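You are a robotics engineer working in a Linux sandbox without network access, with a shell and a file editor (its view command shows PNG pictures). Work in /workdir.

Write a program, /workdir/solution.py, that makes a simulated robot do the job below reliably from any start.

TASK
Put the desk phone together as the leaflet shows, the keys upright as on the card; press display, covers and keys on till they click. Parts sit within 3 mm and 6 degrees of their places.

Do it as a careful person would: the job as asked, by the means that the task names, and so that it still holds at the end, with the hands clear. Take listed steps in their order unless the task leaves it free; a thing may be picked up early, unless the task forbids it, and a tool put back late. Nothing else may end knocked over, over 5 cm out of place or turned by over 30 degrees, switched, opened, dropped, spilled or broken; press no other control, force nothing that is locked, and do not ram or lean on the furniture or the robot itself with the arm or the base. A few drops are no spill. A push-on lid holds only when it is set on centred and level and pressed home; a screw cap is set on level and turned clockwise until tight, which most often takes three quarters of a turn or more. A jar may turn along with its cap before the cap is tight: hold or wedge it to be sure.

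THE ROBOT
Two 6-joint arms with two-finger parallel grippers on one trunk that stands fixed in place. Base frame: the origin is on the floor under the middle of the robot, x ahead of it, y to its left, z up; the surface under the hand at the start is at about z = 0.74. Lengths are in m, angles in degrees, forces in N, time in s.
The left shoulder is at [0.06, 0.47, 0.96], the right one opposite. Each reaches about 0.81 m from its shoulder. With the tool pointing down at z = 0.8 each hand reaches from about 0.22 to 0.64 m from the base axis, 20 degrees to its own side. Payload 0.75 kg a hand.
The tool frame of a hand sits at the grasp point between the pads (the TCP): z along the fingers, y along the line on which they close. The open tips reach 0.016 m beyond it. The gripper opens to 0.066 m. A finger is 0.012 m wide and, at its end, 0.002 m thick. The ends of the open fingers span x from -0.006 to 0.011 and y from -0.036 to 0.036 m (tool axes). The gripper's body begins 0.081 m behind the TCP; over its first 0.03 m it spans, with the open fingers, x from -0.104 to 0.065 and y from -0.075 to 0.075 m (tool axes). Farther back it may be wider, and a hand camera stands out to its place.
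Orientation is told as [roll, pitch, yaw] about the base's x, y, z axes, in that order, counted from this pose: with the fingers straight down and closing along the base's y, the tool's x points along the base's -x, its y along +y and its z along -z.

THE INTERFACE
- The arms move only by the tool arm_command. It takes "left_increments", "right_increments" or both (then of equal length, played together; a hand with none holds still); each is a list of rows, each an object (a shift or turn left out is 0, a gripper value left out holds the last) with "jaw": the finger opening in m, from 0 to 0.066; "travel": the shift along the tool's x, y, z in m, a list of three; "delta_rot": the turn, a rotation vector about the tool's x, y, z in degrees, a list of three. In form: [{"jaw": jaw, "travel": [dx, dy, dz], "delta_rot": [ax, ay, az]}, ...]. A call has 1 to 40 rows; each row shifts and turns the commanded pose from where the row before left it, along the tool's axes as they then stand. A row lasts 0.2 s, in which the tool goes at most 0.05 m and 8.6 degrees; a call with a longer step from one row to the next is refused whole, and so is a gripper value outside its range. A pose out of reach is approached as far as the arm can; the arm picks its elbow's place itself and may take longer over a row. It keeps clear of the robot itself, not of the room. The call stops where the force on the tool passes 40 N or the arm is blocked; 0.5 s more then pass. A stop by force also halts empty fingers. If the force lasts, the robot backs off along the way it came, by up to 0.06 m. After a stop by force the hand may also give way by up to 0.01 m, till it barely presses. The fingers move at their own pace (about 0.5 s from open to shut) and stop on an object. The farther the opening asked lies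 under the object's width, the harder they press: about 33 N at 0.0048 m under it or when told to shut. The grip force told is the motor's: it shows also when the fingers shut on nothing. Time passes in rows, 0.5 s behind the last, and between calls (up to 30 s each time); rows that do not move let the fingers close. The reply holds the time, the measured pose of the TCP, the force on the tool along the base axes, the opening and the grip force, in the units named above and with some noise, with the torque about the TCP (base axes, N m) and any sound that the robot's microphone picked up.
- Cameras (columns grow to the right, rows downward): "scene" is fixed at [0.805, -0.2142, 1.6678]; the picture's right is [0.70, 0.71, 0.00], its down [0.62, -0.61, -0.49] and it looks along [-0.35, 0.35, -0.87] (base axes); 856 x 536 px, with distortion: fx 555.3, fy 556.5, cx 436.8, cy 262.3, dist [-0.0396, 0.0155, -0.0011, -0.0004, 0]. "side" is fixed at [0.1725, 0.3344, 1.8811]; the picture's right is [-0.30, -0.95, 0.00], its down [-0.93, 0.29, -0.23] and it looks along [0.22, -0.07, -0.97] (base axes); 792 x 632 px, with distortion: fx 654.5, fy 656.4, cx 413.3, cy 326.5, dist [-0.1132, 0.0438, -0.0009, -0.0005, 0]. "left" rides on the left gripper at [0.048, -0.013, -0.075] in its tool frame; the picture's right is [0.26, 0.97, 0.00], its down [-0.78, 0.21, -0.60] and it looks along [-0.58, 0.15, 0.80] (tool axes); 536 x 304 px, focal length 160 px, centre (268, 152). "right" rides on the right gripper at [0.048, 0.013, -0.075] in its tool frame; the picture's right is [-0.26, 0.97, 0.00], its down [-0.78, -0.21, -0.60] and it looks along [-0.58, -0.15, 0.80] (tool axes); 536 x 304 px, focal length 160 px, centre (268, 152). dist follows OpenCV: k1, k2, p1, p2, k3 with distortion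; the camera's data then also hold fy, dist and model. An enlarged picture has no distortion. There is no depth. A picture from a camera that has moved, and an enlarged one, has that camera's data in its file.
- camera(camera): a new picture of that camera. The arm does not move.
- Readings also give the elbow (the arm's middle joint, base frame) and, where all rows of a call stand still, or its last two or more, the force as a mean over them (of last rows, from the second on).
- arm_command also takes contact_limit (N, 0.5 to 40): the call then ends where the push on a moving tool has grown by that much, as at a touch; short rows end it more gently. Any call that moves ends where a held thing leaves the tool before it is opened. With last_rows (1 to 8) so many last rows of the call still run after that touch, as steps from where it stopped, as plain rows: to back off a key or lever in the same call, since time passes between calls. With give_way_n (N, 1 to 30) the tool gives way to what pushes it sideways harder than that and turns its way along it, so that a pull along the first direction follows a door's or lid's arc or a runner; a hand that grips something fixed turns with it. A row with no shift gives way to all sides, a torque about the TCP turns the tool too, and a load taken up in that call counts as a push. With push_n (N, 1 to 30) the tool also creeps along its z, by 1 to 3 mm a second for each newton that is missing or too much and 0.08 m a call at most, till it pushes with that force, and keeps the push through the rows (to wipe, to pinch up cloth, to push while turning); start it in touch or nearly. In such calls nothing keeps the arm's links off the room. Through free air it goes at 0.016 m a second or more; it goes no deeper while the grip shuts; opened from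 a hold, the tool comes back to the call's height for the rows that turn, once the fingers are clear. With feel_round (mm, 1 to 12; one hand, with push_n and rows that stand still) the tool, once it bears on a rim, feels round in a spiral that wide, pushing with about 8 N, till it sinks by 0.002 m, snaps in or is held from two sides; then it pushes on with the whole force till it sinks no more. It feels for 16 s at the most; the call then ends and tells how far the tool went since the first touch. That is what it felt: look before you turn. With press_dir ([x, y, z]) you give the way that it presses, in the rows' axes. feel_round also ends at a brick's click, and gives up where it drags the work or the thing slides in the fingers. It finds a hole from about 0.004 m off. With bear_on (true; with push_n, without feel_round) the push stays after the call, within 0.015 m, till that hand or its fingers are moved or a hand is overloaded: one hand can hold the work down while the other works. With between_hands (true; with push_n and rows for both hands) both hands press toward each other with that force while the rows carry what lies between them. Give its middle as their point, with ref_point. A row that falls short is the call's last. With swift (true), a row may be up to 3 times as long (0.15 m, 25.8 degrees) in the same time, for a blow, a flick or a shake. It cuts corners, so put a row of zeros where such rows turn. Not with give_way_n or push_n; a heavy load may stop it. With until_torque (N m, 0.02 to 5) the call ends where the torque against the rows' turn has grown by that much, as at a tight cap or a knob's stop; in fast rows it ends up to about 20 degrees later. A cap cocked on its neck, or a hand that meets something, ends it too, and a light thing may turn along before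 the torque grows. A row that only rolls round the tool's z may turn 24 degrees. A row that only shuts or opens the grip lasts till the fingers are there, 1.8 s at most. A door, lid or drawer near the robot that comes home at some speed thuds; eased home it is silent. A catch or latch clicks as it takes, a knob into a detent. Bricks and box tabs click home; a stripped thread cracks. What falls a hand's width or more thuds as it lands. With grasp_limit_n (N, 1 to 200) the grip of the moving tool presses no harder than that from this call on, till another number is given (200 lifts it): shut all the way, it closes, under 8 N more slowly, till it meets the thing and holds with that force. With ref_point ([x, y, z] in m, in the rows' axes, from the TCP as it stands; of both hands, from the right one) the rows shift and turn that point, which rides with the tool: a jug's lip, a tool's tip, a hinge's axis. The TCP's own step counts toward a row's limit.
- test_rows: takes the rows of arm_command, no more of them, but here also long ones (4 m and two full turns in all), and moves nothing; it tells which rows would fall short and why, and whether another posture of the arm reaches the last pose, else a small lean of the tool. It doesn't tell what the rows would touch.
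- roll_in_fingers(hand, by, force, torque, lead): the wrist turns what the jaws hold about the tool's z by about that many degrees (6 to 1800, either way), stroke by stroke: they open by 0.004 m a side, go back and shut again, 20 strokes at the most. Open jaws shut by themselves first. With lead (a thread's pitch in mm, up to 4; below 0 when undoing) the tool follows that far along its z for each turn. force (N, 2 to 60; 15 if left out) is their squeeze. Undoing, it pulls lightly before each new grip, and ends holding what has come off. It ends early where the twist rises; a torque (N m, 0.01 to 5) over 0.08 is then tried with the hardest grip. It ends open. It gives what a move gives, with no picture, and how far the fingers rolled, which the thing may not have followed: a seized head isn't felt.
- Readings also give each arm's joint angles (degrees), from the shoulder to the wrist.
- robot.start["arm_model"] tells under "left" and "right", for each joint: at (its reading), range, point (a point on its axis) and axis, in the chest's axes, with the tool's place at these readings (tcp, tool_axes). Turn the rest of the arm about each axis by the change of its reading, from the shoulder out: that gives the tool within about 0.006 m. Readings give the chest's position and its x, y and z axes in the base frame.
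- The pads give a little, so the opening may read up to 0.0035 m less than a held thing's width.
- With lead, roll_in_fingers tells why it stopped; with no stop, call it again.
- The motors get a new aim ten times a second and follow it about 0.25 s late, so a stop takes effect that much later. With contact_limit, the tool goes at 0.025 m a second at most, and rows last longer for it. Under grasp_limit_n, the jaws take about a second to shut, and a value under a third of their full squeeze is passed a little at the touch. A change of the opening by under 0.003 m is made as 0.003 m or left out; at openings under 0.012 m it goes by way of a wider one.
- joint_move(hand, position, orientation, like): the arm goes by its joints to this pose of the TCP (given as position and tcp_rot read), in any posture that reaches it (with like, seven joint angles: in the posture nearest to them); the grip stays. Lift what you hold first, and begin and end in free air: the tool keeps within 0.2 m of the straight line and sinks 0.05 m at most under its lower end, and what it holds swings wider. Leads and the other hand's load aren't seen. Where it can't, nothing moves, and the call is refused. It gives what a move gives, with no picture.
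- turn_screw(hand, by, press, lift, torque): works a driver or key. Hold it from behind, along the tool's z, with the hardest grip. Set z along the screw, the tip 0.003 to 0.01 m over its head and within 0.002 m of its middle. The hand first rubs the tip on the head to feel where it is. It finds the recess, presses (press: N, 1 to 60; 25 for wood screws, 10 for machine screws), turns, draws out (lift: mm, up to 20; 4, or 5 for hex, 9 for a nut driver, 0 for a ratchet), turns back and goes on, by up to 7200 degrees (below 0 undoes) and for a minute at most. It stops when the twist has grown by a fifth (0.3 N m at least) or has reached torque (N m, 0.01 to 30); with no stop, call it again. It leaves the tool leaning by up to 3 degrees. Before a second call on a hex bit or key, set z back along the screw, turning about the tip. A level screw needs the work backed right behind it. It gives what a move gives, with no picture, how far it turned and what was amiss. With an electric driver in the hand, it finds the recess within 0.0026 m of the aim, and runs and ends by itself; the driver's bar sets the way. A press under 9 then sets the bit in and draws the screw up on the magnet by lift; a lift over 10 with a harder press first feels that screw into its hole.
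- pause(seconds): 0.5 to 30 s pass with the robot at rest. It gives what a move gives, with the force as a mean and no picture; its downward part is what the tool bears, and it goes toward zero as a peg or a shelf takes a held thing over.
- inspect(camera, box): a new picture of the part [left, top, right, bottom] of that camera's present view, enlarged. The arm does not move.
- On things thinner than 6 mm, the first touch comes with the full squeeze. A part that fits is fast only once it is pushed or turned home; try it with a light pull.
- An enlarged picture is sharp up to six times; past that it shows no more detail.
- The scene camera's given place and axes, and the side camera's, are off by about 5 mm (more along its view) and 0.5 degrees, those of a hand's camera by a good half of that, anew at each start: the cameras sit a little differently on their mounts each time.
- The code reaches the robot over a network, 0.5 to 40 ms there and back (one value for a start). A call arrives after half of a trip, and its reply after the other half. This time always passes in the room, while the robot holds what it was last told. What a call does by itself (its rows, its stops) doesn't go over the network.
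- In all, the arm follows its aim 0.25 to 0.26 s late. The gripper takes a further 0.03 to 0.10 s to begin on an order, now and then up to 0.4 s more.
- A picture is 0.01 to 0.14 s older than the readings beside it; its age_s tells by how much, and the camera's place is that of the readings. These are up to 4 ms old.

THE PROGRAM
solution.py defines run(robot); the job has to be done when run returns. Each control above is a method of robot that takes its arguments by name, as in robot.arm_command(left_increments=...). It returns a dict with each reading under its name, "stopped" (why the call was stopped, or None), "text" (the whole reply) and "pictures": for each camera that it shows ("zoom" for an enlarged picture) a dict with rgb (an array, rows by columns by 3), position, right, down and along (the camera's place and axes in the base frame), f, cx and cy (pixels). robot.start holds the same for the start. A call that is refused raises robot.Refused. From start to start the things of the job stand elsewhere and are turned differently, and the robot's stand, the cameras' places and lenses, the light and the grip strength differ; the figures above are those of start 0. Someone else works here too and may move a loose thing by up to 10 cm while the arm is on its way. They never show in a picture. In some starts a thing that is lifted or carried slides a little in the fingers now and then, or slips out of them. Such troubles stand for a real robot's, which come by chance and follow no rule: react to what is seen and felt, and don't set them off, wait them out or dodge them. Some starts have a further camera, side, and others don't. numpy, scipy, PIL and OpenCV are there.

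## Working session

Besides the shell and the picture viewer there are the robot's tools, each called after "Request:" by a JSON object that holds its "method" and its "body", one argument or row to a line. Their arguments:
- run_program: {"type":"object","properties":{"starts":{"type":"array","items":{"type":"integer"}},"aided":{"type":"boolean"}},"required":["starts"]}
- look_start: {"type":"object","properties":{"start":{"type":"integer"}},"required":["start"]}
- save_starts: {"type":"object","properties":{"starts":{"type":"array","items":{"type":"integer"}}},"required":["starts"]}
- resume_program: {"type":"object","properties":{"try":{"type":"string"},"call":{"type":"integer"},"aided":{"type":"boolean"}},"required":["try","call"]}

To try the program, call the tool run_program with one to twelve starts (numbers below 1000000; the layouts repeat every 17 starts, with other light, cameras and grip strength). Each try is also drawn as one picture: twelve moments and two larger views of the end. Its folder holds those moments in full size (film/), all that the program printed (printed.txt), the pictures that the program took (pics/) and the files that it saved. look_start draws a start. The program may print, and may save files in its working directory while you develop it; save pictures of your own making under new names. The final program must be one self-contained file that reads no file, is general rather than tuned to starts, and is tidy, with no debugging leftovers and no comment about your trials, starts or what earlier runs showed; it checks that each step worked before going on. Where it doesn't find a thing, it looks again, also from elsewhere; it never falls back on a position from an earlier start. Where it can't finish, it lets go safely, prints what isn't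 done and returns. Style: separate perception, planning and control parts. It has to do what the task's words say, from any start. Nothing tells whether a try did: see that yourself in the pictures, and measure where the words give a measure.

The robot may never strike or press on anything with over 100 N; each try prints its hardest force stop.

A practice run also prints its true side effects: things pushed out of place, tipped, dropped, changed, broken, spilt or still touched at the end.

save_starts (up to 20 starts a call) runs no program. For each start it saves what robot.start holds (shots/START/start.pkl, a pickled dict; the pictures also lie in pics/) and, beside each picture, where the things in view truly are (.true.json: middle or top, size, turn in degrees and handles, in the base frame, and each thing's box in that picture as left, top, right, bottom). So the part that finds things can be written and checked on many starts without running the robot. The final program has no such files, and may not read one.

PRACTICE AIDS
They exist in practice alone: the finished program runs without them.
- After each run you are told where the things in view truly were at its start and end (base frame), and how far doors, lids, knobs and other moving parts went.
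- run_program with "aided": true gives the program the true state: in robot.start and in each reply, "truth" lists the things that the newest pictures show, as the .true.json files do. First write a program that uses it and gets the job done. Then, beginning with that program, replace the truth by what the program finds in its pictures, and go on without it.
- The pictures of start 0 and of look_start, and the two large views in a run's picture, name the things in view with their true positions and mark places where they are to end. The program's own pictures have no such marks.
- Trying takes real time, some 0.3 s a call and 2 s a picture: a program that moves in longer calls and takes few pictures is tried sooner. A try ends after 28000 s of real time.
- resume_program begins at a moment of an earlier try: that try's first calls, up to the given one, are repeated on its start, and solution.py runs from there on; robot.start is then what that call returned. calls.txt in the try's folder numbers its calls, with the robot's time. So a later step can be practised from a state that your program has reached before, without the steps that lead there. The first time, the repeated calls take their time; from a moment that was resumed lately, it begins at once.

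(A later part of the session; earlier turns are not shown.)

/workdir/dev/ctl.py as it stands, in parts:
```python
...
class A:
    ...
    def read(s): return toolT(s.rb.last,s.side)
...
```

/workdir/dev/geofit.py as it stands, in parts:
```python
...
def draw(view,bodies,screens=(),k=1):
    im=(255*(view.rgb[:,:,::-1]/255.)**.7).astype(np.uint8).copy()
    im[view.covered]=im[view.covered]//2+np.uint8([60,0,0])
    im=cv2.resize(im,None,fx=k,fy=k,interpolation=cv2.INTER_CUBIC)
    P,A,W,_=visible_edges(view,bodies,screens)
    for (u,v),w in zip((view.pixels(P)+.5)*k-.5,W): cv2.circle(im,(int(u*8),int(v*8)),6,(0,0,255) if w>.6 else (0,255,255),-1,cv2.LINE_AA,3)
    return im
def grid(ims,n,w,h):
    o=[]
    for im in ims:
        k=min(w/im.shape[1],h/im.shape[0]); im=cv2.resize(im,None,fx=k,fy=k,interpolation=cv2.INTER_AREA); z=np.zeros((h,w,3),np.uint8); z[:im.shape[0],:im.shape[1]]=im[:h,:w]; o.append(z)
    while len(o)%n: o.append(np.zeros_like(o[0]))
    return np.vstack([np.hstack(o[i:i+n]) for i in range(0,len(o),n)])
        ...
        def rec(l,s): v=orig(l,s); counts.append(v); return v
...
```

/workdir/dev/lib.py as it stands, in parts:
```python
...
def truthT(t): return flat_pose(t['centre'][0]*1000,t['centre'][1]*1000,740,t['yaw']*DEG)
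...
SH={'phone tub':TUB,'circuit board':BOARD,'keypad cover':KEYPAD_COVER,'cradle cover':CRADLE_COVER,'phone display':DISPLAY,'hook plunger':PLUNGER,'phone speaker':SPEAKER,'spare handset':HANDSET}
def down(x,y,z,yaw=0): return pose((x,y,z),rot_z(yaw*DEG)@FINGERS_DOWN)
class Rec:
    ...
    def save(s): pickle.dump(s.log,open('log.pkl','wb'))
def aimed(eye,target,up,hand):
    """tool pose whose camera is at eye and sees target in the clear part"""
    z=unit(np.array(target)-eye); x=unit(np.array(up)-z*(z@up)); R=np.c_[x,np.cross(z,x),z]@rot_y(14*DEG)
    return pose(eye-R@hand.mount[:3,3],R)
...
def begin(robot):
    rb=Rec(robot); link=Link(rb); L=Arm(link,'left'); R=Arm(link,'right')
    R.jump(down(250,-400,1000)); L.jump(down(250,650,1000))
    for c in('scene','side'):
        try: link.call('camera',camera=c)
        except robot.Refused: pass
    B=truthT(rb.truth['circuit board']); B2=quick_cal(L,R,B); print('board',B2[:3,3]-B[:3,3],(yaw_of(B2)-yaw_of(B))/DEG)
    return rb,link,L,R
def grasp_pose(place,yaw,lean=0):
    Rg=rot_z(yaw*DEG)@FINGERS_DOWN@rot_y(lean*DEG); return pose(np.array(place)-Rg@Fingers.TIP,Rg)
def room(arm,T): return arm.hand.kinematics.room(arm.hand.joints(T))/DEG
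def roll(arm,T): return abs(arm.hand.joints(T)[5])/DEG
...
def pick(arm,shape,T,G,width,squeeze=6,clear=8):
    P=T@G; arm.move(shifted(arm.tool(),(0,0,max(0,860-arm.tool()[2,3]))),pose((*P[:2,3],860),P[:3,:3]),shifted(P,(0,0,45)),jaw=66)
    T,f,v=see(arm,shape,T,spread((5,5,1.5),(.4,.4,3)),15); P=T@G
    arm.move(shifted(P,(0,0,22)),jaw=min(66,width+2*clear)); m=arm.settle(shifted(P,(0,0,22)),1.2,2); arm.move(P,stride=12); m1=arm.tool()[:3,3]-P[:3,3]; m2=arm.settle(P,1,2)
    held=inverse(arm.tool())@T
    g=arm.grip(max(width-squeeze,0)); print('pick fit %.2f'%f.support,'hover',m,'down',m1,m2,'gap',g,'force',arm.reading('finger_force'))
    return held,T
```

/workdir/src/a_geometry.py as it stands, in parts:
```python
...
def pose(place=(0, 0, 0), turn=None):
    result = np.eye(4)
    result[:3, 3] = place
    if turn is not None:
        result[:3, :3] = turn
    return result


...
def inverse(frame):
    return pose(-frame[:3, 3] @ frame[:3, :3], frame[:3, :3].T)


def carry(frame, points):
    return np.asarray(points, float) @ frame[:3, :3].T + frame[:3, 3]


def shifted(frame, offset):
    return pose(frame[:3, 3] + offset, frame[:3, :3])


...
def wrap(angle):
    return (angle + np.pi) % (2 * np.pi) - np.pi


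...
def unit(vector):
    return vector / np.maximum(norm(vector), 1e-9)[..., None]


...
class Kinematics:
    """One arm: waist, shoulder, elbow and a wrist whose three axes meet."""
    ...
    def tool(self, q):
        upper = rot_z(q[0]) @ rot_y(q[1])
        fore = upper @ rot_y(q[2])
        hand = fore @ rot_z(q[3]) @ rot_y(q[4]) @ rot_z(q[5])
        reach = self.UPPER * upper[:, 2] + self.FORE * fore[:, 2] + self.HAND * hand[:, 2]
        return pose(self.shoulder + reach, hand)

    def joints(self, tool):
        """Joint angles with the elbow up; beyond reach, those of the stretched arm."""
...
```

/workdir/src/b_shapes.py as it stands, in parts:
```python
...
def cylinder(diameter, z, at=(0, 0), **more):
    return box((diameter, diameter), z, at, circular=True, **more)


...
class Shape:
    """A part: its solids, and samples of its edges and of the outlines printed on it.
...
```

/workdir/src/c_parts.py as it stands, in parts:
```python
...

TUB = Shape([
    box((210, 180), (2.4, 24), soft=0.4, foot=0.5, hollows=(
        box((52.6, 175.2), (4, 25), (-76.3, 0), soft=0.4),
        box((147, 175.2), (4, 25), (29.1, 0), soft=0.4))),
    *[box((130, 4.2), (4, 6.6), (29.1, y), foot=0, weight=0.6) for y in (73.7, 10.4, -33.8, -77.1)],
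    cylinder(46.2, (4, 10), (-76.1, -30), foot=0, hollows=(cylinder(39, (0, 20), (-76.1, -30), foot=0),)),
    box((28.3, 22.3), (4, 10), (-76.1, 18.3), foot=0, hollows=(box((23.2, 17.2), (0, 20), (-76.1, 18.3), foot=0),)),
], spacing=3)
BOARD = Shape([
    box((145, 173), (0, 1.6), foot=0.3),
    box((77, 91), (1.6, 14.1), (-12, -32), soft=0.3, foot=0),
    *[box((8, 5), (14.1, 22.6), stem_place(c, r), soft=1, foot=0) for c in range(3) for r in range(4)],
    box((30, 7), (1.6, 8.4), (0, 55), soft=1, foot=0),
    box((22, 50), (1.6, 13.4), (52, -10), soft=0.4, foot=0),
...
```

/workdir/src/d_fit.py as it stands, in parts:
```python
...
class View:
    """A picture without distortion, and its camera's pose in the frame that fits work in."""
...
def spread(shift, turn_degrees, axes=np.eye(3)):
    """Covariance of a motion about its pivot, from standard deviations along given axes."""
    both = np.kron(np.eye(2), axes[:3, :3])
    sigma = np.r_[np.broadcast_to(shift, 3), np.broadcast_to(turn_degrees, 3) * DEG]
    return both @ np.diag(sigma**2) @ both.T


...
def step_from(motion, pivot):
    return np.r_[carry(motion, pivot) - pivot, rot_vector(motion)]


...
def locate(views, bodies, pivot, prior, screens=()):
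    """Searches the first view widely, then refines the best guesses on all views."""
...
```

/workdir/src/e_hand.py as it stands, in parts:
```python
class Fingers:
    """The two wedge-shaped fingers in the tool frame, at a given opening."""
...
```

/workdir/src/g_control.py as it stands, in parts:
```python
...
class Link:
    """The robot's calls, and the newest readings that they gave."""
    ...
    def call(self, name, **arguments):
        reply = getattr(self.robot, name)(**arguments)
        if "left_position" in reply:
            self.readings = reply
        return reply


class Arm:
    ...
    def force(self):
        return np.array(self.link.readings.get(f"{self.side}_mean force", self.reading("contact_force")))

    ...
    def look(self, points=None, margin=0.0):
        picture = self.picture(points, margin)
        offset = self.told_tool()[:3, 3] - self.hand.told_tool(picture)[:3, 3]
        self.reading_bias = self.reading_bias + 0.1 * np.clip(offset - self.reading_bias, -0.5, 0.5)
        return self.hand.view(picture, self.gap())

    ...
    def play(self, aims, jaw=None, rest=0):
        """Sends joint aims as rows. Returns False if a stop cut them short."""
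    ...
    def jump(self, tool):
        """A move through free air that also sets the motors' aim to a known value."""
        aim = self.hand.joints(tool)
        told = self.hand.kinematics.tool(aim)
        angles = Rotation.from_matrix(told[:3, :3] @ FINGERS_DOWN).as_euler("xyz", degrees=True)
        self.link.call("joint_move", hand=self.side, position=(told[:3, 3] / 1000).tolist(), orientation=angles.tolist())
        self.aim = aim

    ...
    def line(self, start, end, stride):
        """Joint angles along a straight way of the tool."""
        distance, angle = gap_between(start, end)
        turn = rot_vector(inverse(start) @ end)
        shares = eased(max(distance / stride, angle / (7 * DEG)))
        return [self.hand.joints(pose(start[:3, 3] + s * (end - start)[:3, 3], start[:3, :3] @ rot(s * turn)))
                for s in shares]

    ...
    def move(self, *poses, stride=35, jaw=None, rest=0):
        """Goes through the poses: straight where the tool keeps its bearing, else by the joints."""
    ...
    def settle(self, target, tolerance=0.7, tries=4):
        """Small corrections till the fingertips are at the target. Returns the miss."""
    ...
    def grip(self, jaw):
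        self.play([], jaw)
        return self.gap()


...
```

View /workdir/view/t.jpg

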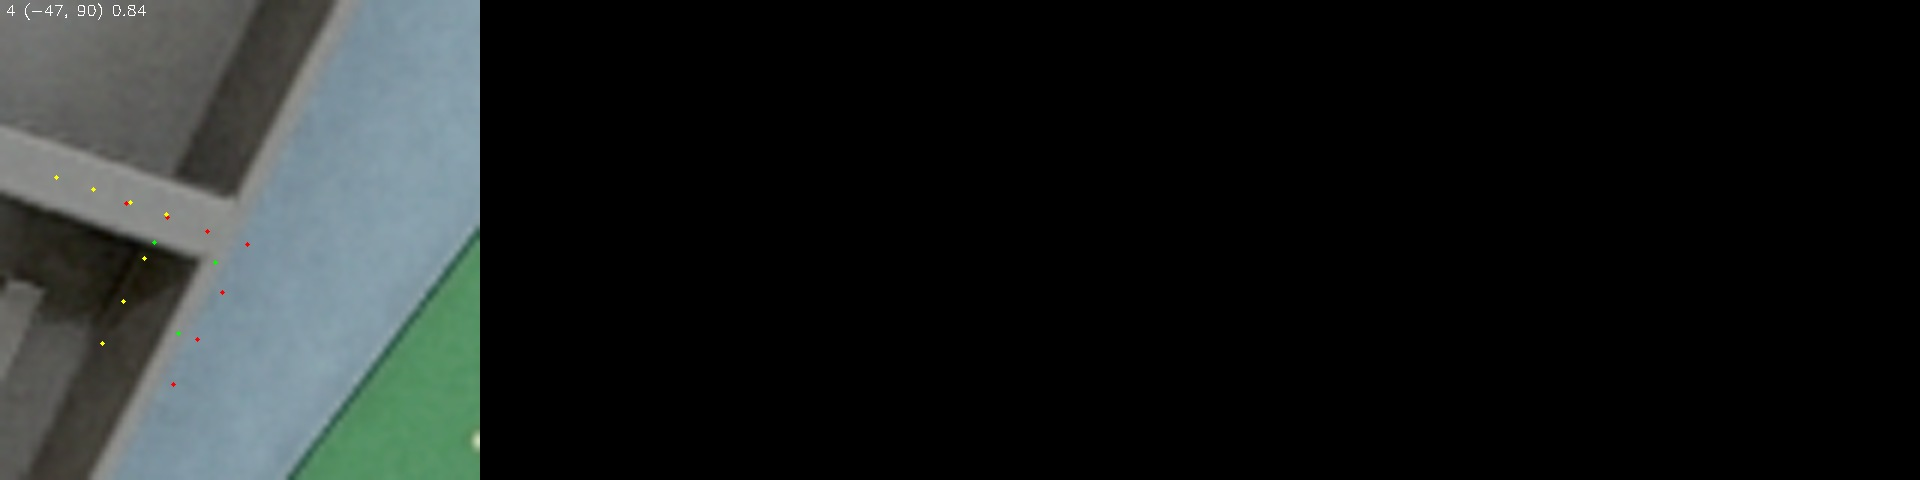

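```bash
cd /workdir; python3 - <<'E'
s=open('src/c_parts.py').read()
a=s.index('TUB = '); b=s.index('BOARD = ')
s=s[:a]+'''TUB = Shape([
    box((210, 180), (2.4, 24), soft=0.4, foot=0.5, hollows=(
        box((52.6, 175.2), (4, 25), (-76.3, 0), soft=0.4),
        box((147, 175.2), (4, 25), (29.1, 0), soft=0.4))),
    *[box((130, 4.5), (4, 8), (29, y), foot=0, weight=0.6) for y in (75, 12, -32, -75)],
    cylinder(46.5, (4, 9), (-76, -28), foot=0, hollows=(cylinder(40, (0, 20), (-76, -28), foot=0),)),
    box((28.3, 22.3), (4, 9), (-76, 20), foot=0, hollows=(box((23.4, 17.4), (0, 20), (-76, 20), foot=0),)),
], spacing=3)
'''+s[b:]
open('src/c_parts.py','w').write(s)
E
cat >> dev/lib.py <<'E'

def checkpoint(name,rb,L,R,**more):
    st={a.side:dict(hand=a.hand,lens=a.lens,reading_bias=a.reading_bias,aim=a.aim,learnt_lag=a.learnt_lag) for a in(L,R)}
    pickle.dump(dict(arms=st,truth=rb.truth,more=more,calls=rb.base+len(rb.log),readings={k:v for k,v in L.link.readings.items() if k not in('pictures',)}),open(name+'.ck','wb')); print('== checkpoint',name,'call',rb.base+len(rb.log))
def restore(robot,path):
    d=pickle.load(open(path,'rb')); rb=Rec(robot); rb.truth=d['truth']; rb.base=d['calls']; link=Link(rb); link.readings=d['readings']; out=[]
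    for s in('left','right'):
        a=Arm.__new__(Arm); a.link,a.side=link,s; a.__dict__.update(d['arms'][s]); out.append(a)
    return rb,link,*out,d['more']
Rec.base=0
def rel(rb,n,m='phone tub'):
    a,b=rb.truth[n],rb.truth[m]; p=carry(inverse(truthT(b)),np.array(a['centre'])*1000)
    return f"{n}: {p} yaw {wrap((a['yaw']-b['yaw'])*DEG)/DEG:.1f} tilt {a.get('tilt')} z {a.get('z_range',a.get('z'))}"
def see_held(arm,shape,held,prior=None,view=None,screens=(),points=None,margin=8):
    v=view or arm.look(carry(arm.tool()@held,shape.corners) if points is None else points,margin)
    f=locate([v],[(shape,v.tool@held)],carry(v.tool,Fingers.TIP),spread((1.2,.7,1.2),(1,2,1),v.tool) if prior is None else prior,screens); h2=inverse(v.tool)@f.motion@v.tool@held
    st=step_from(h2@inverse(held),Fingers.TIP); print('held %.2f'%f.support,st[:3],st[3:]/DEG); return h2,v
def off(T,goal):
    st=step_from(inverse(goal)@T,np.zeros(3)); return f'{st[:3]} {st[3:]/DEG}'
E
cat > solution.py <<'E'
import sys; sys.path.insert(0,'/workdir/dev')
from lib import *
def run(robot):
    rb,link,L,R=begin(robot); shots=[]; print(rb.truth['phone tub'])
    checkpoint('cal',rb,L,R)
    for n,pts in(('phone tub',[((105,90,20),(60,70,25)),((105,90,24),(-20,-20,95)),((-47,90,24),(10,-10,100)),((-105,90,20),(-60,70,25)),((-105,90,24),(10,-20,95)),((105,-90,24),(-30,30,95)),((-105,-90,24),(20,30,95)),((-76,0,8),(0,10,130)),((-76,0,8),(60,0,110)),((-76,0,8),(0,70,100)),((29,-80,8),(0,90,70)),((100,0,8),(-90,0,70))]),
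                 ('keypad cover',[((76,90,4),(110,30,45)),((-76,90,4),(-110,30,45)),((76,-90,4),(110,30,45)),((-76,-90,4),(-110,30,45))])):
        T=truthT(rb.truth[n])
        for p,e in pts:
            c=carry(T,p); eye=carry(T,np.add(p,e)); eye=c+(eye-c)*max(1,(885-c[2])/(eye-c)[2]) if e[2]>60 else c+unit(eye-c)*200+(0,0,25)
            best=None
            for a in np.arange(0,360,30)*DEG:
                P=aimed(eye,c,np.array([np.cos(a),np.sin(a),.8]),L.hand); low=min(carry(P,[(0,35,16),(0,-35,16),(-104,75,-81),(-104,-75,-81),(65,75,-81),(65,-75,-81)])[:,2])
                sc=min(room(L,P),15)+min(low-785,0)*2-roll(L,P)/30
                if best is None or sc>best[0]: best=(sc,P,low)
            print(n,p,e,best[0],best[2])
            if best[0]<3 or best[2]<778: continue
            P=best[1]; L.move(shifted(L.tool(),(0,0,40))); L.move(shifted(P,(0,0,40)),P,rest=1)
            v=L.look(c+np.array([[20,20,0],[-20,-20,0],[20,-20,0],[-20,20,0]])*(2.5 if p[2]==8 else 1),4); shots.append((n,p,v.rgb,v.f,v.centre,v.camera,v.covered,T))
    pickle.dump(shots,open('shots.pkl','wb'))
    L.move(shifted(L.tool(),(0,0,60)))
    TT=truthT(rb.truth['phone tub']); T=truthT(rb.truth['circuit board']); seat=pose((29,0,8))
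    G=min((grasp_pose((52,-10,4),y) for y in(90,-90)),key=lambda G:max(roll(L,T@G),roll(L,TT@seat@G)))
    held,T=pick(L,BOARD,T,G,22); L.move(shifted(L.tool(),(0,0,70)),rest=2)
    held,v=see_held(L,BOARD,held)
    L.move(shifted(TT@seat,(0,0,60))@inverse(held),rest=1)
    checkpoint('board',rb,L,R,held=held,TT=TT)
    for h in(45,24):
        L.move(shifted(TT@seat,(0,0,h))@inverse(held),rest=1); v=L.look(); held,_=see_held(L,BOARD,held,view=v)
        f=locate([v],[(TUB,TT)],TT[:3,3],spread((2,2,1),(.3,.3,.7)),[(BOARD,v.tool@held)]); print('tub %.2f'%f.support,off(f.motion@TT,TT),f.samples,np.sqrt(np.diag(np.linalg.inv(f.information)))*[1,1,1,57,57,57])
        cv2.imwrite(f'board{h}.png',draw(v,[(TUB,f.motion@TT),(BOARD,v.tool@held)],k=2))
    print(L.settle(shifted(TT@seat,(0,0,20))@inverse(held)))
    for h in(16,12,8,4,1,-2,-5):
        L.move(shifted(TT@seat,(0,0,h))@inverse(held),stride=8,rest=2); print(h,off(L.tool()@held,TT@seat),L.force())
        if L.force()[2]>7: break
    L.grip(32); L.move(shifted(L.tool(),(0,0,80))); link.call('camera',camera='side'); print(rel(rb,'circuit board')); print(rb.truth['circuit board'],rb.truth['phone tub'])
    checkpoint('board_in',rb,L,R); rb.save(); print(' '*1500)
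E
```

```text
(no output)
```

Request:
{"method": "run_program", "body": {
  "starts": [0],
  "aided": true
}}

```text
start 0: the program ran to its end; ended at 149 s after 87 calls; force stops 0; side effects: none; picture: runs/010_start0/film.png
truly, at the start (base frame, m): phone tub middle [0.445, 0.2, 0.752], turned -90.0 degrees; circuit board middle [0.324, 0.402, 0.751], turned -91.0 degrees; phone speaker middle [0.293, 0.285, 0.748], turned 159.0 degrees; hook plunger middle [0.349, -0.091, 0.757], turned 50.0 degrees; spare handset middle [0.577, -0.184, 0.758], turned 139.0 degrees; phone display middle [0.277, 0.184, 0.75], turned -83.0 degrees; cradle cover middle [0.342, 0.621, 0.749], turned 163.0 degrees; keypad cover middle [0.541, 0.493, 0.746], turned 90.0 degrees; eight keycap middle [0.252, 0.102, 0.747], turned 47.0 degrees; star keycap middle [0.598, 0.178, 0.747], turned 30.0 degrees; three keycap middle [0.578, 0.073, 0.747], turned -8.0 degrees; five keycap middle [0.46, 0.005, 0.747], turned 104.0 degrees; pound keycap middle [0.589, 0.129, 0.747], turned 29.0 degrees; one keycap middle [0.453, -0.091, 0.747], turned -1.0 degrees; seven keycap middle [0.573, 0.235, 0.747], turned -168.0 degrees; zero keycap middle [0.457, 0.05, 0.747], turned 53.0 degrees
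truly, at the end (base frame, m): phone tub middle [0.445, 0.201, 0.752], turned -90.0 degrees; circuit board middle [0.45, 0.172, 0.768], turned -90.0 degrees; phone speaker middle [0.293, 0.285, 0.748], turned 159.0 degrees; hook plunger middle [0.349, -0.091, 0.757], turned 50.0 degrees; spare handset middle [0.577, -0.184, 0.758], turned 139.0 degrees; phone display middle [0.277, 0.184, 0.75], turned -83.0 degrees; cradle cover middle [0.342, 0.621, 0.749], turned 163.0 degrees; keypad cover middle [0.541, 0.493, 0.746], turned 90.0 degrees; eight keycap middle [0.252, 0.102, 0.747], turned 47.0 degrees; star keycap middle [0.598, 0.178, 0.747], turned 30.0 degrees; three keycap middle [0.578, 0.073, 0.747], turned -8.0 degrees; five keycap middle [0.46, 0.005, 0.747], turned 104.0 degrees; pound keycap middle [0.589, 0.129, 0.747], turned 29.0 degrees; one keycap middle [0.453, -0.091, 0.747], turned -1.0 degrees; seven keycap middle [0.573, 0.235, 0.747], turned -168.0 degrees; zero keycap middle [0.457, 0.05, 0.747], turned 53.0 degrees

held 0.79 [ 0.03 -0.03  0.08] [-0.21 -0.04  0.05]
tub 0.81 [ 0.56  0.01 -2.58] [ 0.06 -0.38  0.2 ] 73.64999999999998 [4.22e+09 1.42e+07 4.43e+06 1.63e+01 7.14e-01 8.25e-01]
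held 0.80 [-0.02 -0.12 -0.26] [ 0.09 -0.03 -0.05]
tub 0.75 [ 0.04 -0.77 -2.4 ] [ 0.09 -0.37 -0.06] 134.15 [1.03 0.48 3.08 2.09 0.65 0.61]
[0.58 0.34 1.03]
16 [ 2.68  2.76 16.71] [ 0.39 -0.55 -0.06] [-5.77  5.18  0.33]
12 [ 1.87  2.1  14.69] [ 0.3  -0.45 -0.35] [ 1.95 -3.16  3.73]
8 [ 1.71  1.65 10.17] [ 0.2  -0.25 -0.55] [-0.07 -0.55  3.65]
4 [2.17 1.92 7.2 ] [ 0.4  -0.45 -0.54] [ 2.56 -2.46  5.78]
1 [2.17 1.92 7.1 ] [ 0.4  -0.45 -0.54] [ 0.45 -0.75 12.2 ]
circuit board: [29.  5. 28.] yaw 0.0 tilt 5 z None
{'name': 'circuit board', 'centre': [0.45, 0.172, 0.768], 'size': [0.145, 0.173, 0.023], 'yaw': -90.0, 'tilt': 5, 'foot_top_z': [0.749, 0.787]} {'name': 'phone tub', 'centre': [0.445, 0.201, 0.752], 'size': [0.21, 0.18, 0.024], 'yaw': -90.0, 'tilt': 0, 'foot_top_z': [0.74, 0.764]}
== checkpoint board_in call 87
```

```bash
cd /workdir; head -40 runs/010_start0/printed.txt | cut -c1-200; cat > dev/jl.py <<'E'
from lib import *
import sys
log=pickle.load(open(sys.argv[1]+'/log.pkl','rb')); K=Kinematics((60,470,960)); cmd=None; a,b=int(sys.argv[2]),int(sys.argv[3])
if len(sys.argv)>4: cmd=K.tool(pickle.load(open(sys.argv[4],'rb'))['arms']['left']['aim'])
def told(o): return pose(1000*np.array(o['left_position']),Rotation.from_euler('xyz',o['left_tcp_rot'],degrees=True).as_matrix()@FINGERS_DOWN)
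prev=None
for i,(n,k,o) in enumerate(log,1):
    if n=='joint_move' and k['hand']=='left': cmd=pose(1000*np.array(k['position']),Rotation.from_euler('xyz',k['orientation'],degrees=True).as_matrix()@FINGERS_DOWN)
    if n=='arm_command' and 'left_increments' in k:
        for r in k['left_increments']: cmd=cmd@pose(1000*np.array(r.get('travel',(0,0,0))),rot(np.array(r.get('delta_rot',(0,0,0)))*DEG))
        if o['stopped']: cmd=told(o)
        q=K.joints(told(o)); c=K.joints(cmd)
        if a<=i<=b and prev is not None: print(i,len(k['left_increments']),'dq',(q-prev[0])/DEG,'dcmd',(c-prev[1])/DEG,'lag',(c-q)/DEG,'F',o.get('left_mean force',o['left_contact_force']))
        prev=q,c
E
python3 dev/jl.py runs/010_start0 68 90
cat > dev/t1.py <<'E'
from lib import *
S=pickle.load(open('runs/010_start0/shots.pkl','rb')); ims=[]
for n,p,rgb,f,c,cam,cov,T in S:
    v=View(dict(rgb=rgb,f=f,cx=c[0]+.5,cy=c[1]+.5),cam); v.covered=cov; ims.append(draw(v,[(SH[n],T)]))
cv2.imwrite('view/t.jpg',grid(ims,3,640,364),[1,90])
E
python3 dev/t1.py
```

```text
left [-0.    0.    0.02 -0.71  0.47 -0.73] [ 0.    0.   -0.53] miss [0.7  1.2  1.26 1.2  0.74 1.33]
right [ 0.09 -0.17  0.24 -1.54  1.69 -1.7 ] [0.   0.12 0.28] miss [1.19 0.71 1.61 1.48 2.63]
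board [-2.84 -1.91  0.  ] -0.03528928048549228
{'name': 'phone tub', 'centre': [0.445, 0.2, 0.752], 'size': [0.21, 0.18, 0.024], 'yaw': -90.0, 'tilt': 0, 'foot_top_z': [0.74, 0.764]}
== checkpoint cal call 32
phone tub (105, 90, 20) (60, 70, 25) -208.40906103317093 697.8441000581045
phone tub (105, 90, 24) (-20, -20, 95) 6.519620141101315 783.8188719223346
phone tub (-47, 90, 24) (10, -10, 100) 13.404900646756035 785.0765239751803
phone tub (-105, 90, 20) (-60, 70, 25) -196.30840965442735 698.0135496121695
phone tub (-105, 90, 24) (10, -20, 95) 14.45370991840343 786.152363624705
phone tub (105, -90, 24) (-30, 30, 95) 12.676426632671125 792.2162986618031
phone tub (-105, -90, 24) (20, 30, 95) 10.789910933913529 789.8227550467619
phone tub (-76, 0, 8) (0, 10, 130) 8.187360101520282 783.9655699886212
phone tub (-76, 0, 8) (60, 0, 110) 12.540017504648418 791.9625943063809
phone tub (-76, 0, 8) (0, 70, 100) 11.674158547989483 785.2373676598024
phone tub (29, -80, 8) (0, 90, 70) -18.06493464054103 790.4902452152737
phone tub (100, 0, 8) (-90, 0, 70) 11.558271299051722 790.4902452152737
keypad cover (76, 90, 4) (110, 30, 45) -130.70127765969178 713.5893587124023
keypad cover (-76, 90, 4) (-110, 30, 45) -133.61379479306567 713.5491516866654
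keypad cover (76, -90, 4) (110, 30, 45) -143.68492304533567 713.5893587124023
keypad cover (-76, -90, 4) (-110, 30, 45) -159.9341605449296 713.5491516866654
pick fit 0.80 hover [ 0.67  0.   -0.43] down [ 1.39 -0.37  0.58] [ 0.09 -0.66 -0.31] gap 21.5 force 32.7
held 0.79 [-0.09 -0.35 -0.12] [-0.   -0.19  0.14]
== checkpoint board call 71
held 0.79 [ 0.03 -0.03  0.08] [-0.21 -0.04  0.05]
tub 0.81 [ 0.56  0.01 -2.58] [ 0.06 -0.38  0.2 ] 73.64999999999998 [4.22e+09 1.42e+07 4.43e+06 1.63e+01 7.14e-01 8.25e-01]
held 0.80 [-0.02 -0.12 -0.26] [ 0.09 -0.03 -0.05]
tub 0.75 [ 0.04 -0.77 -2.4 ] [ 0.09 -0.37 -0.06] 134.15 [1.03 0.48 3.08 2.09 0.65 0.61]
[0.58 0.34 1.03]
16 [ 2.68  2.76 16.71] [ 0.39 -0.55 -0.06] [-5.77  5.18  0.33]
12 [ 1.87  2.1  14.69] [ 0.3  -0.45 -0.35] [ 1.95 -3.16  3.73]
8 [ 1.71  1.65 10.17] [ 0.2  -0.25 -0.55] [-0.07 -0.55  3.65]
4 [2.17 1.92 7.2 ] [ 0.4  -0.45 -0.54] [ 2.56 -2.46  5.78]
1 [2.17 1.92 7.1 ] [ 0.4  -0.45 -0.54] [ 0.45 -0.75 12.2 ]
circuit board: [29.  5. 28.] yaw 0.0 tilt 5 z None
{'name': 'circuit board', 'centre': [0.45, 0.172, 0.768], 'size': [0.145, 0.173, 0.023], 'yaw': -90.0, 'tilt': 5, 'foot_top_z': [0.749, 0.787]} {'name': 'phone tub', 'centre': [0.445, 0.201, 0.752], '
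== checkpoint board_in call 87
                                                                                                                                                                                                        
68 1 dq [-0.01 -0.02  0.09  0.22 -0.03 -0.61] dcmd [0. 0. 0. 0. 0. 0.] lag [-0.04 -0.22  0.22 -0.01  0.19  0.14] F [2.05, -1.3, 4.66]
69 5 dq [ -0.14 -13.9   -1.13  -0.21  15.44   0.07] dcmd [  0.   -15.2   -2.26  -0.    15.21   0.  ] lag [ 0.1  -1.52 -0.91  0.2  -0.03  0.08] F [-0.72, 0.61, -5.05]
71 10 dq [-17.1   36.8  -61.74   0.12  23.97 -18.5 ] dcmd [-17.42  38.23 -62.49   0.14  24.95 -18.86] lag [-0.22 -0.09 -1.66  0.21  0.95 -0.28] F [-5.9, 5.2, -1.8]
72 3 dq [-0.07  1.8   0.16 -0.04 -1.32  0.14] dcmd [-0.01  1.48  1.75 -0.   -2.22  0.49] lag [-0.17 -0.41 -0.07  0.25  0.05  0.07] F [2.2, -0.6, 0.7]
74 3 dq [ 0.16  2.1   0.5   0.01 -2.46  0.15] dcmd [ 0.37  1.94  0.77  0.   -2.8   0.16] lag [ 0.04 -0.58  0.2   0.24 -0.29  0.08] F [1.2, -1.8, 1.1]
76 1 dq [-0.08  0.52  0.09  0.01 -0.47 -0.09] dcmd [-0.3   0.42  0.07 -0.   -0.5   0.  ] lag [-0.18 -0.67  0.18  0.23 -0.32  0.17] F [1.3, -1.2, 0.5]
77 1 dq [-0.01  0.07  0.07 -0.01 -0.28  0.2 ] dcmd [-0.   -2.19  0.    0.   -0.08 -0.  ] lag [-0.17 -2.93  0.11  0.24 -0.12 -0.03] F [6.2, -5.5, -3.0]
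78 1 dq [-0.02 -0.01  0.    0.    0.01 -0.02] dcmd [ 0.   -0.25  0.    0.   -0.    0.  ] lag [-0.16 -3.17  0.11  0.24 -0.13 -0.01] F [2.3, -1.9, -4.0]
79 1 dq [-0.03 -0.49  0.31  0.3  -0.26 -0.17] dcmd [ 0.   -0.24 -0.   -0.    0.   -0.  ] lag [-0.13 -2.92 -0.2  -0.06  0.13  0.16] F [6.1, -6.0, -3.2]
80 4 dq [ 0.1   0.78 -0.68 -0.52 -0.5   0.36] dcmd [ 0.29  3.09 -1.17 -0.22 -0.4   0.  ] lag [ 0.06 -0.61 -0.7   0.24  0.23 -0.2 ] F [-5.77, 5.18, 0.33]
81 4 dq [-0.    0.08  0.29  0.   -0.23  0.29] dcmd [-0.29  0.38  1.3   0.09 -0.55  0.  ] lag [-0.23 -0.31  0.31  0.32 -0.09 -0.49] F [1.95, -3.16, 3.73]
82 4 dq [-0.07  0.53 -0.01  0.1  -0.31  0.08] dcmd [-0.    0.42  0.05 -0.   -0.47 -0.2 ] lag [-0.16 -0.42  0.37  0.22 -0.25 -0.77] F [-0.07, -0.55, 3.65]
83 4 dq [-0.01  0.19  0.24 -0.02 -0.71  0.  ] dcmd [ 0.    0.46  0.04 -0.   -0.46 -0.18] lag [-0.15 -0.15  0.17  0.25  0.   -0.96] F [2.56, -2.46, 5.78]
84 4 dq [ 0.    0.01  0.    0.   -0.01 -0.  ] dcmd [ 0.    0.32  0.02 -0.   -0.34  0.  ] lag [-0.15  0.16  0.19  0.25 -0.33 -0.95] F [0.45, -0.75, 12.2]
85 1 dq [-0.02  0.   -0.05  0.    0.05 -0.12] dcmd [0. 0. 0. 0. 0. 0.] lag [-0.13  0.16  0.24  0.24 -0.38 -0.84] F [-0.58, 0.41, 0.25]
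86 5 dq [-0.12 -7.19 -3.12  0.31 10.15 -1.02] dcmd [  0.   -10.06  -4.61   0.    11.14   0.  ] lag [-0.01 -2.72 -1.24 -0.07  0.61  0.18] F [-1.3, 1.3, -2.7]
```

View /workdir/view/t.jpg

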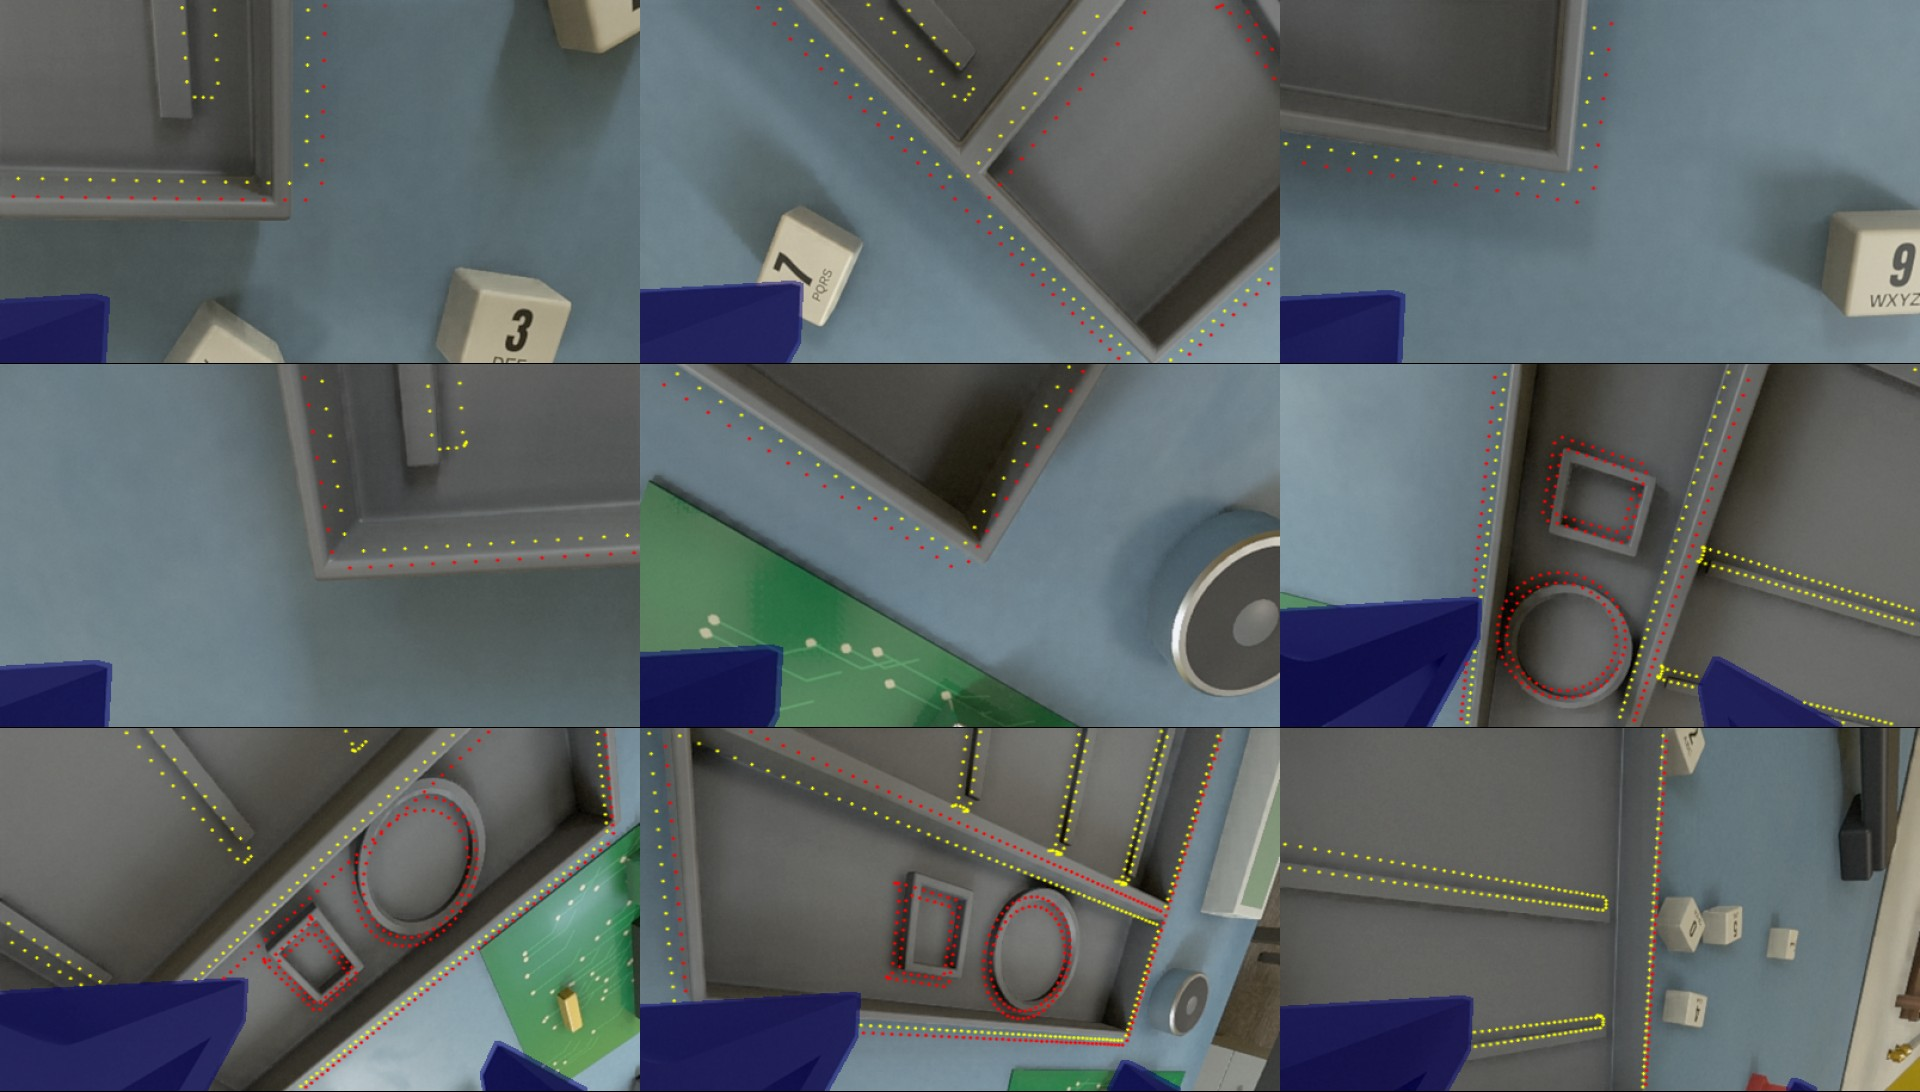

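```bash
cd /workdir; cat > solution.py <<'E'
import sys; sys.path.insert(0,'/workdir/dev')
from lib import *
def run(robot):
    rb=Rec(robot); link=Link(rb); L=Arm(link,'left'); R=Arm(link,'right')
    R.jump(down(250,-400,1000)); L.jump(down(430,200,900)); out=[]
    for j,step,n in((0,.05,14),(2,.1,16),(3,.1,12),(4,.1,12),(5,.15,10),(1,.12,24)):
        L.move(down(430,200,870,-30)); L.move(down(430,200,815,-30),rest=2); rec=[(L.aim,L.joints(),L.force())]
        for s in ([1]*n+[-1]*n+[1]*(n//2) if j!=1 else [1]*n):
            a=L.aim.copy(); a[j]+=s*step*DEG
            if j==1: a[4]-=s*step*DEG
            L.play([a]); rec.append((L.aim,L.joints(),L.force()))
        out.append((j,rec))
    pickle.dump(out,open('hy.pkl','wb')); rb.save(); print(' '*1500)
E
```

```text
(no output)
```

Request:
{"method": "run_program", "body": {
  "starts": [0,13]
}}

```text
start 0: the program ran to its end; ended at 158 s after 198 calls; force stops 0; side effects: none; picture: runs/011_start0/film.png
truly, at the start (base frame, m): phone tub middle [0.445, 0.2, 0.752], turned -90.0 degrees; circuit board middle [0.324, 0.402, 0.751], turned -91.0 degrees; phone speaker middle [0.293, 0.285, 0.748], turned 159.0 degrees; hook plunger middle [0.349, -0.091, 0.757], turned 50.0 degrees; spare handset middle [0.577, -0.184, 0.758], turned 139.0 degrees; phone display middle [0.277, 0.184, 0.75], turned -83.0 degrees; cradle cover middle [0.342, 0.621, 0.749], turned 163.0 degrees; keypad cover middle [0.541, 0.493, 0.746], turned 90.0 degrees; eight keycap middle [0.252, 0.102, 0.747], turned 47.0 degrees; star keycap middle [0.598, 0.178, 0.747], turned 30.0 degrees; three keycap middle [0.578, 0.073, 0.747], turned -8.0 degrees; five keycap middle [0.46, 0.005, 0.747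], turned 104.0 degrees; pound keycap middle [0.589, 0.129, 0.747], turned 29.0 degrees; one keycap middle [0.453, -0.091, 0.747], turned -1.0 degrees; seven keycap middle [0.573, 0.235, 0.747], turned -168.0 degrees; zero keycap middle [0.457, 0.05, 0.747], turned 53.0 degrees
truly, at the end (base frame, m): phone tub middle [0.445, 0.2, 0.752], turned -90.0 degrees; circuit board middle [0.324, 0.402, 0.751], turned -91.0 degrees; phone speaker middle [0.293, 0.285, 0.748], turned 159.0 degrees; hook plunger middle [0.349, -0.091, 0.757], turned 50.0 degrees; spare handset middle [0.577, -0.184, 0.758], turned 139.0 degrees; phone display middle [0.277, 0.184, 0.75], turned -83.0 degrees; cradle cover middle [0.342, 0.621, 0.749], turned 163.0 degrees; keypad cover middle [0.541, 0.493, 0.746], turned 90.0 degrees; eight keycap middle [0.252, 0.102, 0.747], turned 47.0 degrees; star keycap middle [0.598, 0.178, 0.747], turned 30.0 degrees; three keycap middle [0.578, 0.073, 0.747], turned -8.0 degrees; five keycap middle [0.46, 0.005, 0.747], turned 104.0 degrees; pound keycap middle [0.589, 0.129, 0.747], turned 29.0 degrees; one keycap middle [0.453, -0.091, 0.747], turned -1.0 degrees; seven keycap middle [0.573, 0.235, 0.747], turned -168.0 degrees; zero keycap middle [0.457, 0.05, 0.747], turned 53.0 degrees

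start 13: the program ran to its end; ended at 155 s after 198 calls; force stops 0; side effects: none; picture: runs/011_start13/film.png
truly, at the start (base frame, m): phone tub middle [0.51, 0.315, 0.752], turned -88.0 degrees; circuit board middle [0.401, 0.529, 0.751], turned -85.0 degrees; phone speaker middle [0.344, 0.343, 0.748], turned 102.0 degrees; hook plunger middle [0.644, 0.43, 0.757], turned -80.0 degrees; spare handset middle [0.545, -0.104, 0.758], turned -36.0 degrees; phone display middle [0.407, -0.019, 0.75], turned -47.0 degrees; cradle cover middle [0.388, 0.717, 0.749], turned -136.0 degrees; keypad cover middle [0.597, 0.566, 0.746], turned -4.0 degrees; eight keycap middle [0.492, 0.174, 0.747], turned -92.0 degrees; star keycap middle [0.376, 0.124, 0.747], turned -164.0 degrees; three keycap middle [0.616, 0.157, 0.747], turned 0.0 degrees; five keycap middle [0.364, 0.262, 0.747], turned -122.0 degrees; pound keycap middle [0.525, 0.026, 0.747], turned 109.0 degrees; one keycap middle [0.571, 0.095, 0.747], turned 114.0 degrees; seven keycap middle [0.308, 0.108, 0.747], turned -59.0 degrees; zero keycap middle [0.67, 0.356, 0.747], turned -148.0 degrees
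truly, at the end (base frame, m): phone tub middle [0.51, 0.315, 0.752], turned -88.0 degrees; circuit board middle [0.401, 0.529, 0.751], turned -85.0 degrees; phone speaker middle [0.344, 0.343, 0.748], turned 102.0 degrees; hook plunger middle [0.644, 0.43, 0.757], turned -80.0 degrees; spare handset middle [0.545, -0.104, 0.758], turned -36.0 degrees; phone display middle [0.407, -0.019, 0.75], turned -47.0 degrees; cradle cover middle [0.388, 0.717, 0.749], turned -136.0 degrees; keypad cover middle [0.597, 0.566, 0.746], turned -4.0 degrees; eight keycap middle [0.492, 0.174, 0.747], turned -92.0 degrees; star keycap middle [0.376, 0.124, 0.747], turned -164.0 degrees; three keycap middle [0.616, 0.157, 0.747], turned 0.0 degrees; five keycap middle [0.364, 0.262, 0.747], turned -122.0 degrees; pound keycap middle [0.525, 0.026, 0.747], turned 109.0 degrees; one keycap middle [0.571, 0.095, 0.747], turned 114.0 degrees; seven keycap middle [0.308, 0.108, 0.747], turned -59.0 degrees; zero keycap middle [0.67, 0.356, 0.747], turned -148.0 degrees
```

```bash
cd /workdir; cat > dev/t1.py <<'E'
from lib import *
im=np.full((800,1800,3),255,np.uint8)
for r,s in enumerate((0,13)):
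    for c,(j,rec) in enumerate(pickle.load(open(f'runs/011_start{s}/hy.pkl','rb'))):
        A=np.array([x[0] for x in rec])/DEG; Q=np.array([x[1] for x in rec])/DEG; a=A[:,j]-Q[0,j]; q=Q[:,j]-Q[0,j]
        lo=min(a.min(),q.min())-.05; hi=max(a.max(),q.max())+.05
        X=lambda i:int(c*300+10+i*280/len(a)); Y=lambda v:int(r*400+380-(v-lo)/(hi-lo)*350)
        for g in np.arange(-3,4,.1):
            if lo<g<hi: cv2.line(im,(X(0),Y(g)),(X(len(a)),Y(g)),(225,225,225))
        for i in range(len(a)): cv2.circle(im,(X(i),Y(a[i])),2,(255,0,0),-1); cv2.circle(im,(X(i),Y(q[i])),3,(0,0,255),-1)
        cv2.putText(im,f's{s} q{j}',(X(0),r*400+20),0,.6,(0,0,0))
        print(s,j,'others moved',np.ptp(Q,axis=0))
cv2.imwrite('view/t.png',im)
E
python3 dev/t1.py
```

```text
0 0 others moved [0.52 0.35 0.41 0.25 0.27 0.5 ]
0 2 others moved [0.14 0.45 1.67 0.27 0.56 0.28]
0 3 others moved [0.13 0.56 0.17 1.33 0.27 0.62]
0 4 others moved [0.08 0.47 0.44 0.29 1.56 0.27]
0 5 others moved [0.1  0.4  0.75 0.35 0.72 1.44]
0 1 others moved [0.11 2.94 0.4  0.06 3.04 0.18]
13 0 others moved [0.92 0.42 0.4  0.33 0.26 0.64]
13 2 others moved [0.16 0.63 1.65 0.13 0.63 0.15]
13 3 others moved [0.13 0.45 0.3  1.1  0.49 0.59]
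13 4 others moved [0.12 0.3  0.61 0.11 0.77 0.15]
13 5 others moved [0.17 0.34 0.46 0.24 0.48 1.26]
13 1 others moved [0.05 3.09 0.28 0.07 2.83 0.08]
```

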